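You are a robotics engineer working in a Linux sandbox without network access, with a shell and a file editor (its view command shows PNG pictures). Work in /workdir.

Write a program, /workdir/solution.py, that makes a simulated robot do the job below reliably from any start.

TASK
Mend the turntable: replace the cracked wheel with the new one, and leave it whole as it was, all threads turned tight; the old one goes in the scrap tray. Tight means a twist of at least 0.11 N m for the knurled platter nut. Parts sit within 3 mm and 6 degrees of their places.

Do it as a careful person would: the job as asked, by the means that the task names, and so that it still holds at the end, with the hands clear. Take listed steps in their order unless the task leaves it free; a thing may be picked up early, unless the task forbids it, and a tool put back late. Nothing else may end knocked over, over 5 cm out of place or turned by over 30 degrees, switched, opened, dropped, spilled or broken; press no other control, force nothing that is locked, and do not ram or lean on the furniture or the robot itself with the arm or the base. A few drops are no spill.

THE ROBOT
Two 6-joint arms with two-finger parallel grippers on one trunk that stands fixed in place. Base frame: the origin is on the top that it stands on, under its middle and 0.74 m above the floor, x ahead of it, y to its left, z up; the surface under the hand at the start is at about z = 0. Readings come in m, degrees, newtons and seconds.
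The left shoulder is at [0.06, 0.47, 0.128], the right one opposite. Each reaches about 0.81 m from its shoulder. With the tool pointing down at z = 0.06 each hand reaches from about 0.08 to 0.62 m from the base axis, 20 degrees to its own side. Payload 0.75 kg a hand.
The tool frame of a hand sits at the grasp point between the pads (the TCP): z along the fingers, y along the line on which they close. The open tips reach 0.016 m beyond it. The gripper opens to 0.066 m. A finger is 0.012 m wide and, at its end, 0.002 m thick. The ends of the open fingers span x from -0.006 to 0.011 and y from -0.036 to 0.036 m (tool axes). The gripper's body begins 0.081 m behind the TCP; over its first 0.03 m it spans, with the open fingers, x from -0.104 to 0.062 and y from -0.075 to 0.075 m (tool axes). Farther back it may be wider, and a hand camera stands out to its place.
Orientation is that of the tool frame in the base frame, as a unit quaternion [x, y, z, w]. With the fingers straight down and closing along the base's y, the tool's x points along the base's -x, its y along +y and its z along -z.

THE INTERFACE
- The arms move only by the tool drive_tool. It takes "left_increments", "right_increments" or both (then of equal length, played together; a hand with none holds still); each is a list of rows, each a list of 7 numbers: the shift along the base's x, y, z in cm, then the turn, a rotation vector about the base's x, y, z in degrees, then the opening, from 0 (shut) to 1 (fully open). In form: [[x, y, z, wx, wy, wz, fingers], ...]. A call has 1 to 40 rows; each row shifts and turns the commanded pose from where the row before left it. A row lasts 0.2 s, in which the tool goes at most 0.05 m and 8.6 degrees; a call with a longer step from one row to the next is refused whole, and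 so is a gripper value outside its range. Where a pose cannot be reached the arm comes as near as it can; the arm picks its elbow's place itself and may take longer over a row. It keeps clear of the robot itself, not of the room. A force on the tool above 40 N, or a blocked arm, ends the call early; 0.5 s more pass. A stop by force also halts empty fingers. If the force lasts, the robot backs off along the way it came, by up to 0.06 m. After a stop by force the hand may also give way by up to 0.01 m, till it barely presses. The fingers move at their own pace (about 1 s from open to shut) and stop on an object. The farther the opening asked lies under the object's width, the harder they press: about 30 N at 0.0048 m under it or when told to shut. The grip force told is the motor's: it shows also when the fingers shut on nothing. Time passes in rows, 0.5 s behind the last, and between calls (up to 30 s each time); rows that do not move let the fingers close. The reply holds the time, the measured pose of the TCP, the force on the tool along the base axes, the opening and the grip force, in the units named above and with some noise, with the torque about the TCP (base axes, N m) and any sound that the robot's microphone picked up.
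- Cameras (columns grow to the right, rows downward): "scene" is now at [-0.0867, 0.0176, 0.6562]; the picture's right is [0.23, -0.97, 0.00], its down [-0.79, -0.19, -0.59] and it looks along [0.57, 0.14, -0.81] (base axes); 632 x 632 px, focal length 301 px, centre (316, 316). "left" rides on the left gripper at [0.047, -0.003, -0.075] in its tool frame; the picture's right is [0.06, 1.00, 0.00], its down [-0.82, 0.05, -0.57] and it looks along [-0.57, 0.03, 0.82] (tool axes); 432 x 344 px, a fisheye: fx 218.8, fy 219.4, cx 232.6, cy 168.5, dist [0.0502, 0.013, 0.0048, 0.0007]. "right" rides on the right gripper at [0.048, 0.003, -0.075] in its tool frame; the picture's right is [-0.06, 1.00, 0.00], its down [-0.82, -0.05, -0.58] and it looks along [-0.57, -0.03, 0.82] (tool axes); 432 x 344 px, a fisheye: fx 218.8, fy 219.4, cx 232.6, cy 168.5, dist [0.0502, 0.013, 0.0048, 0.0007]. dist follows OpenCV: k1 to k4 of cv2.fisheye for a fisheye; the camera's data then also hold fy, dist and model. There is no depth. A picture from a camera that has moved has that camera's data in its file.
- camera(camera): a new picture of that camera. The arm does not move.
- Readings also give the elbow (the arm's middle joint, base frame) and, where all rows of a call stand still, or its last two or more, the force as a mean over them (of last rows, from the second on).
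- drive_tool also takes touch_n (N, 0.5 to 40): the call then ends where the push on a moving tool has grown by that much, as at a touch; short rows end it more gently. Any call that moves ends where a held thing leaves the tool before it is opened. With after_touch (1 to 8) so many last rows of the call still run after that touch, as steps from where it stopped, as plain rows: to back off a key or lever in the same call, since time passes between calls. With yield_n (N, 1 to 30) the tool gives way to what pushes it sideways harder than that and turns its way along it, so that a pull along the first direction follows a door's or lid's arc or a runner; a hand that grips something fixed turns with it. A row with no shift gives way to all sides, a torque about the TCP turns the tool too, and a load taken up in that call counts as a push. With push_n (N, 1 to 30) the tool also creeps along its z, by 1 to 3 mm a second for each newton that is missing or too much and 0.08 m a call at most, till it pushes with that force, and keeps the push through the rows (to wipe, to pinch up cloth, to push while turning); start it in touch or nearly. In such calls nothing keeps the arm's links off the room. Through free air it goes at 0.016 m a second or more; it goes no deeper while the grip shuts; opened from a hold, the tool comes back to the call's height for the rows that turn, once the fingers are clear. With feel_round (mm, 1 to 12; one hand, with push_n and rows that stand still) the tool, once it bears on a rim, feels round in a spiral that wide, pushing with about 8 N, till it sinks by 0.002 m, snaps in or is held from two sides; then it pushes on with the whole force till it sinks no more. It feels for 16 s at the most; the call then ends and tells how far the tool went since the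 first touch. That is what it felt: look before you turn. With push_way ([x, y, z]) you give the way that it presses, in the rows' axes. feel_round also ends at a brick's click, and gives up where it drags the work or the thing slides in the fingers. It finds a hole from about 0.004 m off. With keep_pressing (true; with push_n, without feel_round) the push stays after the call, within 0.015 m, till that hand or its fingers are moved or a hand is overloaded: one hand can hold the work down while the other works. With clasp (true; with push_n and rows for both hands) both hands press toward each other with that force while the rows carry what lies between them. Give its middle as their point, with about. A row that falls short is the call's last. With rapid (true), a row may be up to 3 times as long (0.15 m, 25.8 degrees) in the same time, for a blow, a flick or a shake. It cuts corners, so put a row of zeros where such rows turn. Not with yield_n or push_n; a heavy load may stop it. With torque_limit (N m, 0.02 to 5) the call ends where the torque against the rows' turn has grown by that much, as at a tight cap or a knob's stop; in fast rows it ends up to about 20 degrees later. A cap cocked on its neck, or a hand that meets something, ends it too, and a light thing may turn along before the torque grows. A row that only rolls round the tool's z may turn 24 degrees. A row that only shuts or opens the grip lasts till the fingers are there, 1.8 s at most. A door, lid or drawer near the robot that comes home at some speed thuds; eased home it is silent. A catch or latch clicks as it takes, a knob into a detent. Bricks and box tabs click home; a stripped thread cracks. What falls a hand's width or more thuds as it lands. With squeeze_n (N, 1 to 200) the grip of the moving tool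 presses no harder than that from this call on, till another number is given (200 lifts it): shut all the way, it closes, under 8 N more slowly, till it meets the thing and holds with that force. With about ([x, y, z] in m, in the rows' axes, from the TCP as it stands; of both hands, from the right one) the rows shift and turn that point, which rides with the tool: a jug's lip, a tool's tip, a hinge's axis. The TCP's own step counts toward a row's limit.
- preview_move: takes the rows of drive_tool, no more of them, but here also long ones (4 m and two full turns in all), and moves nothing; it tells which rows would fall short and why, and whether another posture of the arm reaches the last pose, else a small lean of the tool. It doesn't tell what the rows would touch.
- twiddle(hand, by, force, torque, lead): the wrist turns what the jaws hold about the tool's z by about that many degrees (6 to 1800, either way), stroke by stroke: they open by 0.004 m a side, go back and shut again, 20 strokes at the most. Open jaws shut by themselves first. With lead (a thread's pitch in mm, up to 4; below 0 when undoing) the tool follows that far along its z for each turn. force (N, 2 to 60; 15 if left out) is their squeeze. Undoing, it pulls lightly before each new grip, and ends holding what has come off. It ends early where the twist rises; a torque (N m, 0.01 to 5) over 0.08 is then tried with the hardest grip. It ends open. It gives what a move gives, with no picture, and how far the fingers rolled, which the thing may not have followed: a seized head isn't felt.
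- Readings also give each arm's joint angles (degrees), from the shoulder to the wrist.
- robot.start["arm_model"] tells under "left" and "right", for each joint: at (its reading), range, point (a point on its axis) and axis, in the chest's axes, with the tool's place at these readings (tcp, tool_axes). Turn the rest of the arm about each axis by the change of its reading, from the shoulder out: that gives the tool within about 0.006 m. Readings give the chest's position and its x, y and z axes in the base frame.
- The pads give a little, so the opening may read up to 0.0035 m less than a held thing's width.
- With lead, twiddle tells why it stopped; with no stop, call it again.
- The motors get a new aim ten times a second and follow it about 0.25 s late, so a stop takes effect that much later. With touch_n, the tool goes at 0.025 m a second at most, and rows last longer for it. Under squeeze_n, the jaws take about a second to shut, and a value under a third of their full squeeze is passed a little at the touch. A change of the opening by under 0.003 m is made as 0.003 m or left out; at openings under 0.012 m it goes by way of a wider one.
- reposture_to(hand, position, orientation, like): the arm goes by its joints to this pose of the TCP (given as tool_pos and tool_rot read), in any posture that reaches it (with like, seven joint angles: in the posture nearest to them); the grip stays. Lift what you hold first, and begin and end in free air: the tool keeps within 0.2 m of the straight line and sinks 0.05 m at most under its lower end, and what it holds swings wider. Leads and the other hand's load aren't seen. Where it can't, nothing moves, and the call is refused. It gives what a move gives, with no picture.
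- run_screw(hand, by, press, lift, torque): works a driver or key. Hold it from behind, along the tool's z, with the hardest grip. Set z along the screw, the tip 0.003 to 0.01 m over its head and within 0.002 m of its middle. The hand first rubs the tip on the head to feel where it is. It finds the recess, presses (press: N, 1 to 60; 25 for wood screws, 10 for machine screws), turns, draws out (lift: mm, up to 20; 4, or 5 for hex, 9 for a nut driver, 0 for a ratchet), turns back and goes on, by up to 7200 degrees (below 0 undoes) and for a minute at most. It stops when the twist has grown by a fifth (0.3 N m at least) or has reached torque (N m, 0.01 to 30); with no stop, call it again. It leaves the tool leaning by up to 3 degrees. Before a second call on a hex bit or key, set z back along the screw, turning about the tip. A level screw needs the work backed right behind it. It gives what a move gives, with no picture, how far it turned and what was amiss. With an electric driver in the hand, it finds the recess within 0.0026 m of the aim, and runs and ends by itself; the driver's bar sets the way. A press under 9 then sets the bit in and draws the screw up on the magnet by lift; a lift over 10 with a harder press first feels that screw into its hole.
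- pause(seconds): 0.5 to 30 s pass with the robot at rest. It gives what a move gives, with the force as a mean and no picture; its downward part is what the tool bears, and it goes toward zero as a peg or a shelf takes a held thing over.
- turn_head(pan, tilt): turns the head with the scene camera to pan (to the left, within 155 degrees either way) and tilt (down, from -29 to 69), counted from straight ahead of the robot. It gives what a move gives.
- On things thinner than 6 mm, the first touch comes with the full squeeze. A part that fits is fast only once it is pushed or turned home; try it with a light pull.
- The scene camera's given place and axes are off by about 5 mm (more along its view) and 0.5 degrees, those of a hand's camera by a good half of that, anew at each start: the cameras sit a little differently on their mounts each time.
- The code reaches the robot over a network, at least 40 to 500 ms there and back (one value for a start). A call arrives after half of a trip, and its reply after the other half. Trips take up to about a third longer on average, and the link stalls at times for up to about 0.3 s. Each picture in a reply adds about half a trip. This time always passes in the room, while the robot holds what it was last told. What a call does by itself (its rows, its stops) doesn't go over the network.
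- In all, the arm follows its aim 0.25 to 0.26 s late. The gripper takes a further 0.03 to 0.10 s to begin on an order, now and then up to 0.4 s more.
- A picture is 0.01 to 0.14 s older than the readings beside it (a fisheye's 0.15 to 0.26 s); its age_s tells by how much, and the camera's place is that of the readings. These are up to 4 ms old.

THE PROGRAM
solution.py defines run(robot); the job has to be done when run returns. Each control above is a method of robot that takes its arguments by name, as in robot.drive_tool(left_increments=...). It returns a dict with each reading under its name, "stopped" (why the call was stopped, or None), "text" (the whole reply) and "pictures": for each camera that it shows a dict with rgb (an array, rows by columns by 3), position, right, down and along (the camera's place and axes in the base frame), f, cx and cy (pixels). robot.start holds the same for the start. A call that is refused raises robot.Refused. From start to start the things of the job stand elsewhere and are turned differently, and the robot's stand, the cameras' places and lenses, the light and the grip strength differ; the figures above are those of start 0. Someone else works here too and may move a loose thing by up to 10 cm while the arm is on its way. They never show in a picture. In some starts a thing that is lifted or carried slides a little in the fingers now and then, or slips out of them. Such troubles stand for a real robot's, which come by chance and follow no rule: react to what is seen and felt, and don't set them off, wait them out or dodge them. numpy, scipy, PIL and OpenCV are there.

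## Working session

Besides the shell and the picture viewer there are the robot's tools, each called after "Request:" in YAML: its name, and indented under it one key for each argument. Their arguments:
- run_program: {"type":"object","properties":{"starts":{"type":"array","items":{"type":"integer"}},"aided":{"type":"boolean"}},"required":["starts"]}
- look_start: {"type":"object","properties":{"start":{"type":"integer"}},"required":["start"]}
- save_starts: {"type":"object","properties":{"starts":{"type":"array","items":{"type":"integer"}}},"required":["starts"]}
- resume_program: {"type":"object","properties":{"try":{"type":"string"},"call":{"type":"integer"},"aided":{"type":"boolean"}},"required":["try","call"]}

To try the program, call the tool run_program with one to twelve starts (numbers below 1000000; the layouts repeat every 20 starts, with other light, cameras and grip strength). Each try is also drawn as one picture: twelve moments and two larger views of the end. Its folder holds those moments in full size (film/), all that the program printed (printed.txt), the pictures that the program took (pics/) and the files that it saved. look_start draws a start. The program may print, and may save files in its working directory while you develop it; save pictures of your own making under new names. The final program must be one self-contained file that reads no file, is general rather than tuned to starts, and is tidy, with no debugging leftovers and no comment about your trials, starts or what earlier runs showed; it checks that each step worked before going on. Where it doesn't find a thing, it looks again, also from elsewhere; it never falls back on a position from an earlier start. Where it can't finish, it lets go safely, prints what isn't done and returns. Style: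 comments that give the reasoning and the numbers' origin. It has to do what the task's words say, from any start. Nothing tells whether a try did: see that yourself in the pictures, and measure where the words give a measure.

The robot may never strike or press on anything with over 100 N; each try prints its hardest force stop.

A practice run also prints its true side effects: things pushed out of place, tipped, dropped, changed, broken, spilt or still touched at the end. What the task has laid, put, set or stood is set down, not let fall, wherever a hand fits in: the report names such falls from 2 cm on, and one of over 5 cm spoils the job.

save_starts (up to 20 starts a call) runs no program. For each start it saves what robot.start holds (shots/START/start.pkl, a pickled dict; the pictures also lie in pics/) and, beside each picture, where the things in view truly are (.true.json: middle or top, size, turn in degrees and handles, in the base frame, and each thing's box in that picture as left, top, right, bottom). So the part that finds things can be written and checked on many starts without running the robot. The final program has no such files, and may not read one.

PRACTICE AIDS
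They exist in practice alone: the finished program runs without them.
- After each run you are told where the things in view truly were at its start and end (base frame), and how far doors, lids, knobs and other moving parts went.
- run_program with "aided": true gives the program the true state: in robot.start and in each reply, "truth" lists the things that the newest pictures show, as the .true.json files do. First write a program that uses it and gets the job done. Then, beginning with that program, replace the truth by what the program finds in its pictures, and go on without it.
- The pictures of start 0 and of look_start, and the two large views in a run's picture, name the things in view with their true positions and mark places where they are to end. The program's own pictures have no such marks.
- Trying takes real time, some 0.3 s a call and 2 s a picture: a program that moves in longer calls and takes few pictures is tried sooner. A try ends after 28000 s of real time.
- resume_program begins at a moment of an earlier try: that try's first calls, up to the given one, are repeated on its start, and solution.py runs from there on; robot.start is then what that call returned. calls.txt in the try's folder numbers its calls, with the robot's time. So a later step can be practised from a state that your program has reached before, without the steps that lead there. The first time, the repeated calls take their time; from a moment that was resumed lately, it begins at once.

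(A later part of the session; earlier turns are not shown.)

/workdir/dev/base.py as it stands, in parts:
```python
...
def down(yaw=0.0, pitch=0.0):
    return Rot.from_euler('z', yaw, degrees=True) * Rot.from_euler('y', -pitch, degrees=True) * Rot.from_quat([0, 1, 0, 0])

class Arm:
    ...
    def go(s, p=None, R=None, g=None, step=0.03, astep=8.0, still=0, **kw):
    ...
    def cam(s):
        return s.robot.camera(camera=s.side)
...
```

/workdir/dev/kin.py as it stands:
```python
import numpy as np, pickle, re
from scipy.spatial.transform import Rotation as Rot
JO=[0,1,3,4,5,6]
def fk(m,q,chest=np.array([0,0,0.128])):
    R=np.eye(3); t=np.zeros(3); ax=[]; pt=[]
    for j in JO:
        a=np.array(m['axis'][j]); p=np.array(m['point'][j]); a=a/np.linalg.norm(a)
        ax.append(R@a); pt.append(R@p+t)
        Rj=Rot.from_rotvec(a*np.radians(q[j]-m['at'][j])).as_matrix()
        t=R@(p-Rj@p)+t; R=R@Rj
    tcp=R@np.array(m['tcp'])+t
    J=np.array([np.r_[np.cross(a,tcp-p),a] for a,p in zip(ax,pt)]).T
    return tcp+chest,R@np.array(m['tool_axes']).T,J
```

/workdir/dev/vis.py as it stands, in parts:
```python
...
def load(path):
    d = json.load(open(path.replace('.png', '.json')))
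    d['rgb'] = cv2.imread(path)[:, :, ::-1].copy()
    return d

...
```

View /workdir/pics/m.png

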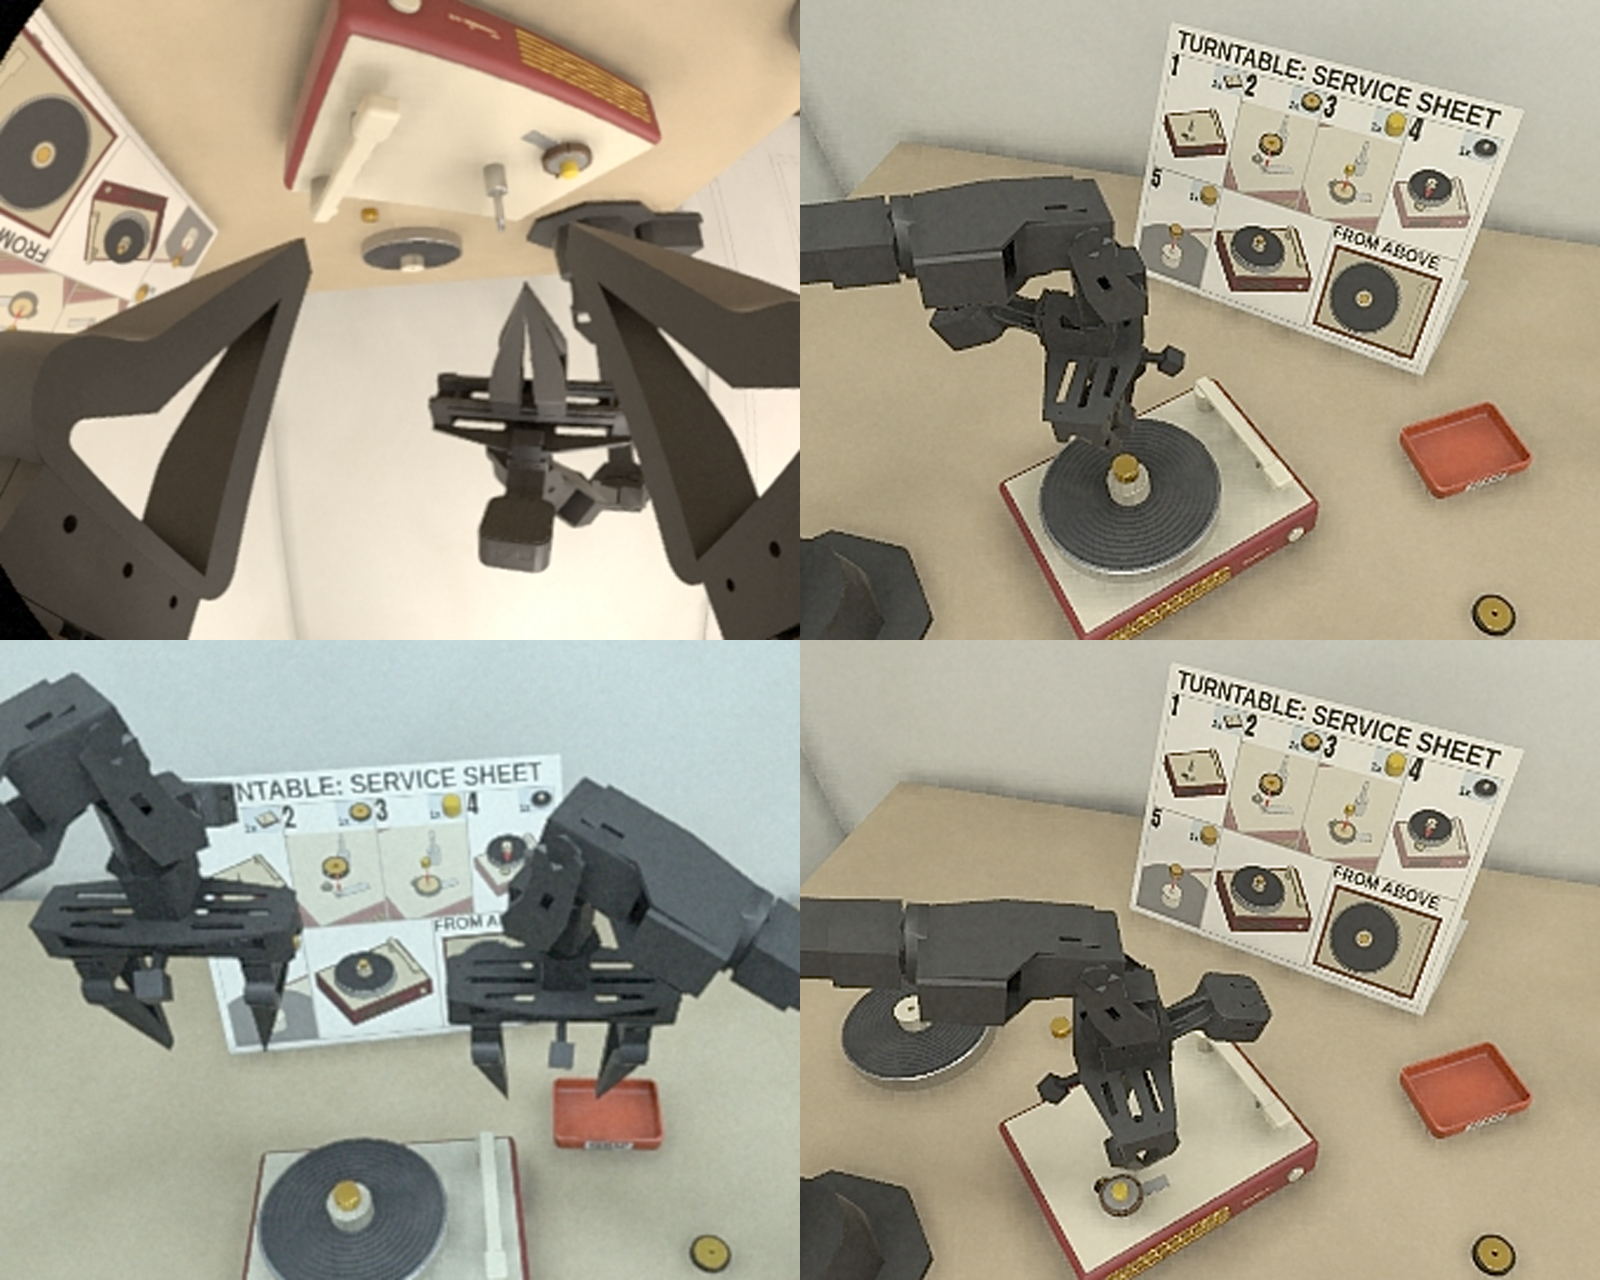

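```bash
cd /workdir
cat dev/base.py > solution.py; sed -n '3,$p' dev/kin.py >> solution.py; cat >> solution.py <<'EOF'

def run(robot):
    T = {t['name']: t for t in robot.start['truth']}
    log = []
    L = Arm(robot, 'left'); R = Arm(robot, 'right')
    def rec(A, tag, pic=False):
        p = A.cam()['pictures'][A.side] if pic else None
        log.append(dict(tag=tag, side=A.side, pic=p, r={k: v for k, v in A.r.items() if k not in ('pictures',)}, cp=A.cp, cr=A.cr.as_quat()))
    def jmove(A, dq, **kw):
        J = fk(robot.start['arm_model'][A.side], A.r[A.side + '_joint angles'])[2]
        d = J @ np.radians(dq)
        A.go(A.cp + d[:3], Rot.from_rotvec(d[3:]) * A.cr, **kw)
    c = np.array(T['platter']['centre']) * [1, 1, 0]
    Z = np.array([0, 0, 1.0])
    az = np.degrees(np.arctan2(c[1] - 0.47, c[0] - 0.06))
    u = np.array([np.cos(np.radians(az)), np.sin(np.radians(az)), 0]); v = np.cross(Z, u)
    R.go([0.3, -0.4, 0.2], down(10), step=0.045); rec(R, 'fing', True)
    L.go(c + Z * 0.22, down(az), step=0.045); rec(L, 'case', True)
    L.go(c + Z * 0.17, down(az)); rec(L, 'case', True)
    L.go(c + Z * 0.17, down(az + 165), astep=8.5); rec(L, 'case', True)
    L.go(c + Z * 0.17, down(az)); rec(L, 'case', True)
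    L.go(c + Z * 0.15 - u * 0.02, down(az, 35)); rec(L, 'case', True)
    L.go(c + Z * 0.17 - u * 0.02, down(az, 0))
    L.go(c + Z * 0.13 - u * 0.07, down(az, 0)); rec(L, 'case', True)
    L.go(c + Z * 0.17, down(az)); rec(L, 'case', True)
    one = np.ones(6)
    for s in (1, -1):
        jmove(L, s * one * 1.5, step=0.003); rec(L, 'j%+d' % s)
        for i in range(3):
            jmove(L, s * one * 0.15); rec(L, 'j%+d' % s)
    for i in range(10):
        jmove(L, one * 0.25); rec(L, 'j+s', i in (0, 4, 9))
    for i in range(10):
        jmove(L, -one * 0.25); rec(L, 'j-s', i in (4, 9))
    L.go(still=10); rec(L, 'wait')
    p = np.array([0.4, 0.5, 0])
    L.go(p + Z * 0.2, down(5), step=0.045); rec(L, 'fing', True)
    L.go(p + Z * 0.035, g=0); rec(L, 'low')
    for i in range(12):
        L.go(L.cp - Z * 0.004, step=0.002, still=2); rec(L, 'press')
    for i in range(3):
        L.go(L.cp + Z * 0.004, step=0.002, still=2); rec(L, 'release')
    L.go(p + Z * 0.1)
    pickle.dump(dict(log=log, T=T, model=robot.start['arm_model']), open('log.pkl', 'wb'))
EOF
```

```text
(no output)
```

Request:
run_program:
  starts: [20,24,26,31]
  aided: true

```text
start 20: the program ran to its end; ended at 79 s after 70 calls; force stops 1, the hardest at 50 N; side effects: none; picture: runs/007_start20/film.png
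truly, at the start (base frame, m): turntable case middle [0.259, 0.189, 0.057], turned -43.0 degrees; new wheel middle [0.234, -0.153, 0.004], turned 145.0 degrees; platter middle [0.24, 0.206, 0.084], turned -43.0 degrees; knurled platter nut middle [0.24, 0.206, 0.113], turned -43.0 degrees; scrap tray top [0.419, -0.113, 0.004], turned -56.0 degrees; scrap tray middle [0.419, -0.113, 0.011], turned -56.0 degrees
truly, at the end (base frame, m): turntable case middle [0.259, 0.189, 0.057], turned -43.0 degrees; new wheel middle [0.234, -0.153, 0.004], turned 145.0 degrees; platter middle [0.24, 0.206, 0.084], turned -43.0 degrees; knurled platter nut middle [0.24, 0.206, 0.113], turned -43.0 degrees; scrap tray top [0.419, -0.113, 0.004], turned -56.0 degrees; scrap tray middle [0.419, -0.113, 0.011], turned -56.0 degrees

start 24: the program ran to its end; ended at 73 s after 70 calls; force stops 2, the hardest at 50 N; side effects: none; picture: runs/007_start24/film.png
truly, at the start (base frame, m): turntable case middle [0.292, 0.24, 0.057], turned -67.0 degrees; new wheel middle [0.324, 0.006, 0.004], turned 137.0 degrees; platter middle [0.282, 0.264, 0.084], turned -67.0 degrees; knurled platter nut middle [0.282, 0.264, 0.113], turned -67.0 degrees; scrap tray top [0.391, -0.161, 0.004], turned 106.0 degrees; scrap tray middle [0.391, -0.161, 0.011], turned 106.0 degrees
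truly, at the end (base frame, m): turntable case middle [0.292, 0.24, 0.057], turned -67.0 degrees; new wheel middle [0.324, 0.006, 0.004], turned 137.0 degrees; platter middle [0.282, 0.264, 0.084], turned -67.0 degrees; knurled platter nut middle [0.282, 0.264, 0.113], turned -67.0 degrees; scrap tray top [0.391, -0.161, 0.004], turned 106.0 degrees; scrap tray middle [0.391, -0.161, 0.011], turned 106.0 degrees

start 26: the program ran to its end; ended at 104 s after 70 calls; force stops 1, the hardest at 45 N; side effects: none; picture: runs/007_start26/film.png
truly, at the start (base frame, m): turntable case middle [0.295, 0.064, 0.057], turned -94.0 degrees; new wheel middle [0.162, -0.176, 0.004], turned 48.0 degrees; platter middle [0.297, 0.09, 0.084], turned -94.0 degrees; knurled platter nut middle [0.297, 0.09, 0.113], turned -94.0 degrees; scrap tray top [0.325, -0.198, 0.004], turned -64.0 degrees; scrap tray middle [0.325, -0.198, 0.011], turned -64.0 degrees; service leaflet middle [0.602, -0.111, 0.133], turned -90.0 degrees
truly, at the end (base frame, m): turntable case middle [0.295, 0.064, 0.057], turned -94.0 degrees; new wheel middle [0.162, -0.176, 0.004], turned 48.0 degrees; platter middle [0.297, 0.09, 0.084], turned -94.0 degrees; knurled platter nut middle [0.297, 0.09, 0.113], turned -94.0 degrees; scrap tray top [0.325, -0.198, 0.004], turned -64.0 degrees; scrap tray middle [0.325, -0.198, 0.011], turned -64.0 degrees; service leaflet middle [0.602, -0.111, 0.133], turned -90.0 degrees

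start 31: the program ran to its end; ended at 78 s after 70 calls; force stops 1, the hardest at 44 N; side effects: none; picture: runs/007_start31/film.png
truly, at the start (base frame, m): turntable case middle [0.386, 0.093, 0.057], turned -87.0 degrees; new wheel middle [0.33, -0.13, 0.004], turned 149.0 degrees; platter middle [0.385, 0.119, 0.084], turned -87.0 degrees; knurled platter nut middle [0.385, 0.119, 0.113], turned -87.0 degrees; scrap tray top [0.184, -0.067, 0.004], turned 0.0 degrees; scrap tray middle [0.184, -0.067, 0.011], turned 0.0 degrees; service leaflet middle [0.644, -0.043, 0.133], turned -87.0 degrees
truly, at the end (base frame, m): turntable case middle [0.386, 0.093, 0.057], turned -87.0 degrees; new wheel middle [0.33, -0.13, 0.004], turned 149.0 degrees; platter middle [0.385, 0.119, 0.084], turned -87.0 degrees; knurled platter nut middle [0.385, 0.119, 0.113], turned -87.0 degrees; scrap tray top [0.184, -0.067, 0.004], turned 0.0 degrees; scrap tray middle [0.184, -0.067, 0.011], turned 0.0 degrees
```

```bash
cd /workdir; cat > /tmp/b.py <<'EOF'
import sys; sys.path.insert(0,'/workdir/dev')
from kin import *
np.set_printoptions(precision=2,suppress=True,linewidth=200,floatmode='fixed',sign=' ')
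for st in (20,24,26,31):
    D=pickle.load(open(f'/workdir/runs/007_start{st}/log.pkl','rb')); prev=None; print(st); lag={}
    for e in D['log']:
        if e['side']!='left': continue
        r=e['r']; J=fk(D['model']['left'],r['left_joint angles'])[2]; p=np.array(r['left_tool_pos']); R=Rot.from_quat(r['left_tool_rot'])
        l=np.degrees(np.linalg.solve(J,np.r_[e['cp']-p,(Rot.from_quat(e['cr'])*R.inv()).as_rotvec()]))
        lag.setdefault(e['tag'],[]).append(l)
        if prev and st==24 and e['tag'][0] in 'jw': print(e['tag'],'moved',np.degrees(np.linalg.solve(J,np.r_[p-prev[0],(R*prev[1].inv()).as_rotvec()])),'lag',l)
        if e['tag'] in('press','release') and (st==24 or len(lag[e['tag']])in(2,12)): print(e['tag'],p*1000,'lag',l,'F',r['left_force'],'tau',(J.T@np.r_[r['left_force'],0,0,0])[:3])
        prev=p,R
    print('half band',(lag['j+s'][-1]-lag['j-s'][-1])/2,(lag['j+1'][0]-lag['j-1'][0])/2)
EOF
python3 /tmp/b.py
```

```text
20
press [ 397.90  499.60   29.20] lag [ 0.04  0.78 -0.59 -0.17  0.15 -0.13] F [0.6, 0.8, 3.4] tau [-0.25 -1.22 -1.06]
press [ 399.10  500.30   15.80] lag [ 0.09  4.50  0.59 -0.07 -3.94 -0.14] F [-11.9, 0.0, 32.6] tau [-0.36 -9.76 -2.76]
release [ 399.10  500.30   16.00] lag [ 0.09  3.48  0.13 -0.07 -2.46 -0.14] F [-1.4, 0.9, 11.2] tau [-0.35 -3.66 -2.05]
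half band [ 0.10  0.60  0.31  0.24  0.40  0.03] [-0.03  0.60  0.45  0.32  0.23 -0.03]
24
j+1 moved [ 1.48  1.61  0.13  1.55  1.61  1.45] lag [ 0.22  0.57 -0.01 -0.11  0.13  0.32]
j+1 moved [-0.03  0.17  0.19  0.18  0.07  0.03] lag [ 0.40  0.56 -0.05 -0.14  0.20  0.43]
j+1 moved [ 0.28  0.28  0.09  0.04  0.23  0.27] lag [ 0.27  0.44  0.01 -0.01  0.12  0.31]
j+1 moved [ 0.20  0.11  0.27  0.20  0.03  0.15] lag [ 0.22  0.49 -0.11 -0.06  0.22  0.31]
j-1 moved [-1.35 -0.08 -1.09 -0.99 -1.04 -1.09] lag [ 0.07 -0.83 -0.50 -0.44 -0.41 -0.15]
j-1 moved [-0.25 -0.21  0.05 -0.09 -0.30 -0.74] lag [ 0.16 -0.76 -0.70 -0.48 -0.28  0.43]
j-1 moved [-0.18 -0.28 -0.08 -0.30 -0.39 -0.22] lag [ 0.19 -0.62 -0.76 -0.32 -0.06  0.49]
j-1 moved [-0.10 -0.17 -0.11 -0.06 -0.19 -0.09] lag [ 0.14 -0.59 -0.81 -0.41 -0.03  0.43]
j+s moved [-0.01 -0.03 -0.03 -0.00  0.06 -0.01] lag [ 0.41 -0.31 -0.53 -0.16  0.16  0.69]
j+s moved [ 0.28 -0.01  0.01  0.25  0.26  0.73] lag [ 0.38 -0.05 -0.29 -0.16  0.15  0.21]
j+s moved [ 0.25  0.00  0.14  0.05 -0.04  0.24] lag [ 0.38  0.20 -0.18  0.04  0.43  0.22]
j+s moved [ 0.31  0.07  0.10  0.23  0.36  0.22] lag [ 0.32  0.39 -0.03  0.07  0.31  0.25]
j+s moved [ 0.28  0.08  0.31  0.26  0.50  0.22] lag [ 0.29  0.57 -0.08  0.08  0.05  0.27]
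j+s moved [ 0.18  0.10  0.32  0.34  0.06  0.10] lag [ 0.36  0.73 -0.16 -0.01  0.22  0.41]
j+s moved [ 0.32  0.26  0.24  0.17  0.43  0.28] lag [ 0.28  0.74 -0.15  0.09  0.03  0.37]
j+s moved [-0.02  0.56  0.01  0.54  0.33  0.32] lag [ 0.54  0.44  0.09 -0.19 -0.06  0.28]
j+s moved [ 0.26  0.29  0.17  0.10  0.26  0.34] lag [ 0.53  0.41  0.17 -0.02 -0.08  0.19]
j+s moved [ 0.43  0.22  0.44  0.23 -0.00  0.32] lag [ 0.35  0.46 -0.03  0.03  0.15  0.11]
j-s moved [ 0.05  0.02  0.02 -0.11  0.00 -0.04] lag [ 0.05  0.19 -0.31 -0.12 -0.10 -0.10]
j-s moved [-0.36 -0.03  0.01  0.09 -0.27 -0.23] lag [ 0.16 -0.02 -0.57 -0.45 -0.08 -0.12]
j-s moved [-0.07  0.06 -0.11 -0.39 -0.16 -0.49] lag [-0.02 -0.33 -0.70 -0.31 -0.18  0.12]
j-s moved [-0.20 -0.11 -0.25 -0.20 -0.06  0.00] lag [-0.07 -0.46 -0.69 -0.35 -0.39 -0.14]
j-s moved [-0.51 -0.00 -0.42 -0.06 -0.18 -0.49] lag [ 0.19 -0.69 -0.52 -0.52 -0.48  0.09]
j-s moved [-0.05 -0.33 -0.05 -0.54 -0.27 -0.03] lag [-0.01 -0.59 -0.72 -0.23 -0.48 -0.14]
j-s moved [-0.36 -0.10 -0.39 -0.07 -0.23 -0.30] lag [ 0.10 -0.72 -0.58 -0.39 -0.53 -0.10]
j-s moved [-0.22 -0.43 -0.09 -0.24 -0.63 -0.68] lag [ 0.06 -0.52 -0.73 -0.39 -0.19  0.32]
j-s moved [-0.45 -0.03 -0.44 -0.08  0.00 -0.43] lag [ 0.26 -0.72 -0.55 -0.54 -0.46  0.48]
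j-s moved [-0.01 -0.18 -0.17 -0.45 -0.47 -0.02] lag [ 0.02 -0.79 -0.63 -0.33 -0.26  0.24]
wait moved [-0.00  0.00 -0.00 -0.00  0.00 -0.00] lag [ 0.02 -0.79 -0.63 -0.33 -0.26  0.24]
press [ 398.00  501.20   33.30] lag [ 0.45  0.75 -0.51 -0.46  0.09  0.80] F [1.0, 0.7, 4.0] tau [-0.21 -1.46 -1.36]
press [ 398.20  500.90   29.40] lag [ 0.33  0.80 -0.57 -0.33  0.21  0.49] F [1.5, -0.6, 2.3] tau [ 0.25 -0.92 -1.10]
press [ 398.50  501.00   25.20] lag [ 0.40  0.60 -0.34 -0.46 -0.06  0.65] F [0.8, 0.8, 3.1] tau [-0.25 -1.14 -1.06]
press [ 398.80  500.40   21.20] lag [ 0.30  0.57 -0.29 -0.47 -0.07  0.67] F [0.1, -0.7, 3.5] tau [ 0.24 -1.19 -0.82]
press [ 399.30  500.40   17.40] lag [ 0.22  0.58 -0.27 -0.33  0.01  0.51] F [-0.7, 0.0, 3.1] tau [-0.02 -0.98 -0.43]
press [ 399.20  500.50   16.10] lag [ 0.24  0.95 -0.13 -0.33 -0.49  0.52] F [0.6, -0.2, 14.8] tau [ 0.09 -5.10 -3.60]
press [ 399.20  500.50   16.00] lag [ 0.25  1.52  0.00 -0.33 -1.07  0.53] F [-5.4, -0.3, 24.2] tau [-0.06 -7.64 -3.37]
press [ 399.40  499.60   16.20] lag [ 0.03  2.17  0.09 -0.19 -1.58  0.10] F [-1.1, 0.4, 2.6] tau [-0.17 -0.77 -0.17]
press [ 399.40  499.60   16.20] lag [ 0.03  2.69  0.33 -0.18 -2.33  0.09] F [-4.3, -0.7, 12.3] tau [ 0.11 -3.71 -1.09]
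press [ 399.40  499.60   16.00] lag [ 0.03  3.25  0.45 -0.19 -2.91  0.10] F [-10.3, -0.3, 25.0] tau [-0.20 -7.36 -1.63]
press [ 399.40  499.60   15.90] lag [ 0.04  3.88  0.50 -0.20 -3.36  0.11] F [-13.0, -2.0, 34.6] tau [  0.30 -10.31  -2.72]
press [ 399.00  499.60   16.40] lag [ 0.11  4.47  0.77 -0.35 -4.34  0.39] F [-3.7, -0.2, -0.8] tau [-0.04  0.69  1.65]
release [ 397.60  499.30   16.30] lag [ 0.07  3.91  0.57 -0.32 -4.04  0.22] F [-1.2, -0.4, -2.2] tau [ 0.10  0.88  0.99]
release [ 396.00  499.20   17.20] lag [ 0.06  3.49  0.41 -0.29 -3.91  0.20] F [0.8, -1.0, -5.0] tau [ 0.36  1.61  0.85]
release [ 396.30  499.20   21.80] lag [ 0.05  3.41  0.66 -0.28 -4.20  0.18] F [0.8, -0.2, -4.1] tau [ 0.09  1.30  0.63]
half band [ 0.16  0.62  0.30  0.18  0.21 -0.07] [ 0.08  0.70  0.25  0.16  0.27  0.23]
26
press [ 398.70  500.90   31.60] lag [ 0.52  0.97 -0.29 -0.77 -0.27  0.95] F [1.0, -0.3, 3.9] tau [ 0.13 -1.42 -1.30]
press [ 399.10  500.60   15.80] lag [ 0.63  4.40  0.72 -1.10 -4.15  1.47] F [-7.2, -2.0, 21.1] tau [ 0.46 -6.36 -1.92]
release [ 399.20  500.60   16.00] lag [ 0.62  3.36  0.28 -1.12 -2.68  1.51] F [-1.2, -0.9, 3.9] tau [ 0.27 -1.18 -0.39]
half band [ 0.22  0.87  0.39  0.38  0.26 -0.02] [ 0.27  0.63  0.40  0.04  0.21  0.06]
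31
press [ 398.60  500.50   30.50] lag [ 0.45  0.68 -0.13 -0.73 -0.48  1.31] F [1.0, -0.4, 3.2] tau [ 0.17 -1.18 -1.12]
press [ 398.60  501.30   15.40] lag [ 0.68  4.36  0.68 -0.96 -4.18  1.56] F [-11.8, -0.9, 33.5] tau [ -0.07 -10.07  -2.97]
release [ 398.60  501.40   15.70] lag [ 0.70  3.41  0.14 -0.99 -2.58  1.62] F [-2.9, -0.2, 12.3] tau [-0.02 -3.86 -1.66]
half band [ 0.09  0.99  0.26  0.19  0.15 -0.08] [ 0.29  0.68  0.17  0.16  0.26 -0.01]
```

```bash
cd /workdir && ls -la . dev runs | head -100 && cat dev/base.py
```

```text
.:
total 40
drwxr-xr-x  7 agent agent 4096 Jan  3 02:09 .
drwxr-xr-x 22 root  root  4096 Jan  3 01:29 ..
drwxr-xr-x  2 agent agent 4096 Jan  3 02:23 dev
drwxr-xr-x  2 agent agent 4096 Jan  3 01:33 pics
drwxr-xr-x 16 agent agent 4096 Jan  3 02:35 runs
drwxr-xr-x 22 agent agent 4096 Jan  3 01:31 shots
-rw-r--r--  1 agent agent 5032 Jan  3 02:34 solution.py
drwxr-xr-x  3 agent agent 4096 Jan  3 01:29 start0

dev:
total 44
drwxr-xr-x 2 agent agent 4096 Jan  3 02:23 .
drwxr-xr-x 7 agent agent 4096 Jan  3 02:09 ..
-rw-r--r-- 1 agent agent 5779 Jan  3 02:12 ba.py
-rw-r--r-- 1 agent agent 2338 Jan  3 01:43 base.py
-rw-r--r-- 1 agent agent 4015 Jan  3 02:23 fing.pkl
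-rw-r--r-- 1 agent agent 4430 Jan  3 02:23 fing.py
-rw-r--r-- 1 agent agent  580 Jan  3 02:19 kin.py
-rw-r--r-- 1 agent agent 1138 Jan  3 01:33 mont.py
-rw-r--r-- 1 agent agent 2162 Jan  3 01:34 vis.py

runs:
total 64
drwxr-xr-x 16 agent agent 4096 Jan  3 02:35 .
drwxr-xr-x  7 agent agent 4096 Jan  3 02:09 ..
drwxr-xr-x  4 agent agent 4096 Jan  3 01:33 002_start0
drwxr-xr-x  4 agent agent 4096 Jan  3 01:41 003_start0
drwxr-xr-x  4 agent agent 4096 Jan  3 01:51 004_start0
drwxr-xr-x  4 agent agent 4096 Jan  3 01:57 005_start0
drwxr-xr-x  4 agent agent 4096 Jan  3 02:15 006_start1
drwxr-xr-x  4 agent agent 4096 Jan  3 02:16 006_start13
drwxr-xr-x  4 agent agent 4096 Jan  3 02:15 006_start2
drwxr-xr-x  4 agent agent 4096 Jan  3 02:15 006_start3
drwxr-xr-x  4 agent agent 4096 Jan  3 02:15 006_start5
drwxr-xr-x  4 agent agent 4096 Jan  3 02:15 006_start8
drwxr-xr-x  4 agent agent 4096 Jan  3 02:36 007_start20
drwxr-xr-x  4 agent agent 4096 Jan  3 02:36 007_start24
drwxr-xr-x  4 agent agent 4096 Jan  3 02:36 007_start26
drwxr-xr-x  4 agent agent 4096 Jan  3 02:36 007_start31
import numpy as np, cv2, json, time, pickle
from scipy.spatial.transform import Rotation as Rot

def down(yaw=0.0, pitch=0.0):
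    return Rot.from_euler('z', yaw, degrees=True) * Rot.from_euler('y', -pitch, degrees=True) * Rot.from_quat([0, 1, 0, 0])

class Arm:
    def __init__(s, robot, side):
        s.robot, s.side = robot, side
        s.r = robot.start
        s.cp = s.pos.copy(); s.cr = s.rot; s.g = 1.0
    @property
    def pos(s): return np.array(s.r[s.side + '_tool_pos'])
    @property
    def rot(s): return Rot.from_quat(s.r[s.side + '_tool_rot'])
    def show(s, tag=''):
        r = s.r; k = s.side
        print(f"{tag} t={r['time']} pos={r[k+'_tool_pos']} cmd-pos={np.round((s.cp-s.pos)*1000,1)} drot={np.round((s.cr*s.rot.inv()).as_rotvec(degrees=True),1)} F={r[k+'_force']} T={r[k+'_torque']} w={r[k+'_grip_width']} gf={r[k+'_grip_force']} q={r[k+'_joint angles']} stop={r['stopped']}")
    def go(s, p=None, R=None, g=None, step=0.03, astep=8.0, still=0, **kw):
        p = s.cp if p is None else np.array(p, float)
        R = s.cr if R is None else R
        if g is not None: s.g = g
        d = p - s.cp; w = (R * s.cr.inv()).as_rotvec(degrees=True)
        n = max(1, int(np.ceil(max(np.linalg.norm(d) / step, np.linalg.norm(w) / astep))))
        rows = [list(d * 100 / n) + list(w / n) + [s.g]] * n + [[0] * 6 + [s.g]] * still
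        rows = [[float(x) for x in r] for r in rows]
        for i in range(0, len(rows), 40):
            s.r = s.robot.drive_tool(**{s.side + '_increments': rows[i:i + 40]}, **kw)
        s.cp, s.cr = p, R
        return s.r
    def reach(s, p, R=None, g=None, n=2, **kw):
        p = np.array(p, float)
        s.go(p + (s.cp - s.pos) * 0, R, g, **kw)
        for i in range(n):
            e = p - s.pos
            if np.linalg.norm(e) < 0.0008: break
            s.go(s.cp + e)
        return s.r
    def cam(s):
        return s.robot.camera(camera=s.side)
    def truth(s, *keys):
        r = s.cam()
        for t in r.get('truth', []):
            if not keys or any(k in t['name'] for k in keys):
                print('     truth', t['name'], t.get('centre'), t.get('size'), t.get('yaw'), t.get('tilt'), t.get('foot_top_z'))
        return r
def extra(r):
    return [l for l in r['text'].split('\n') if not l.startswith(('left_', 'right_', 'chest', 'head', 'time'))]
```

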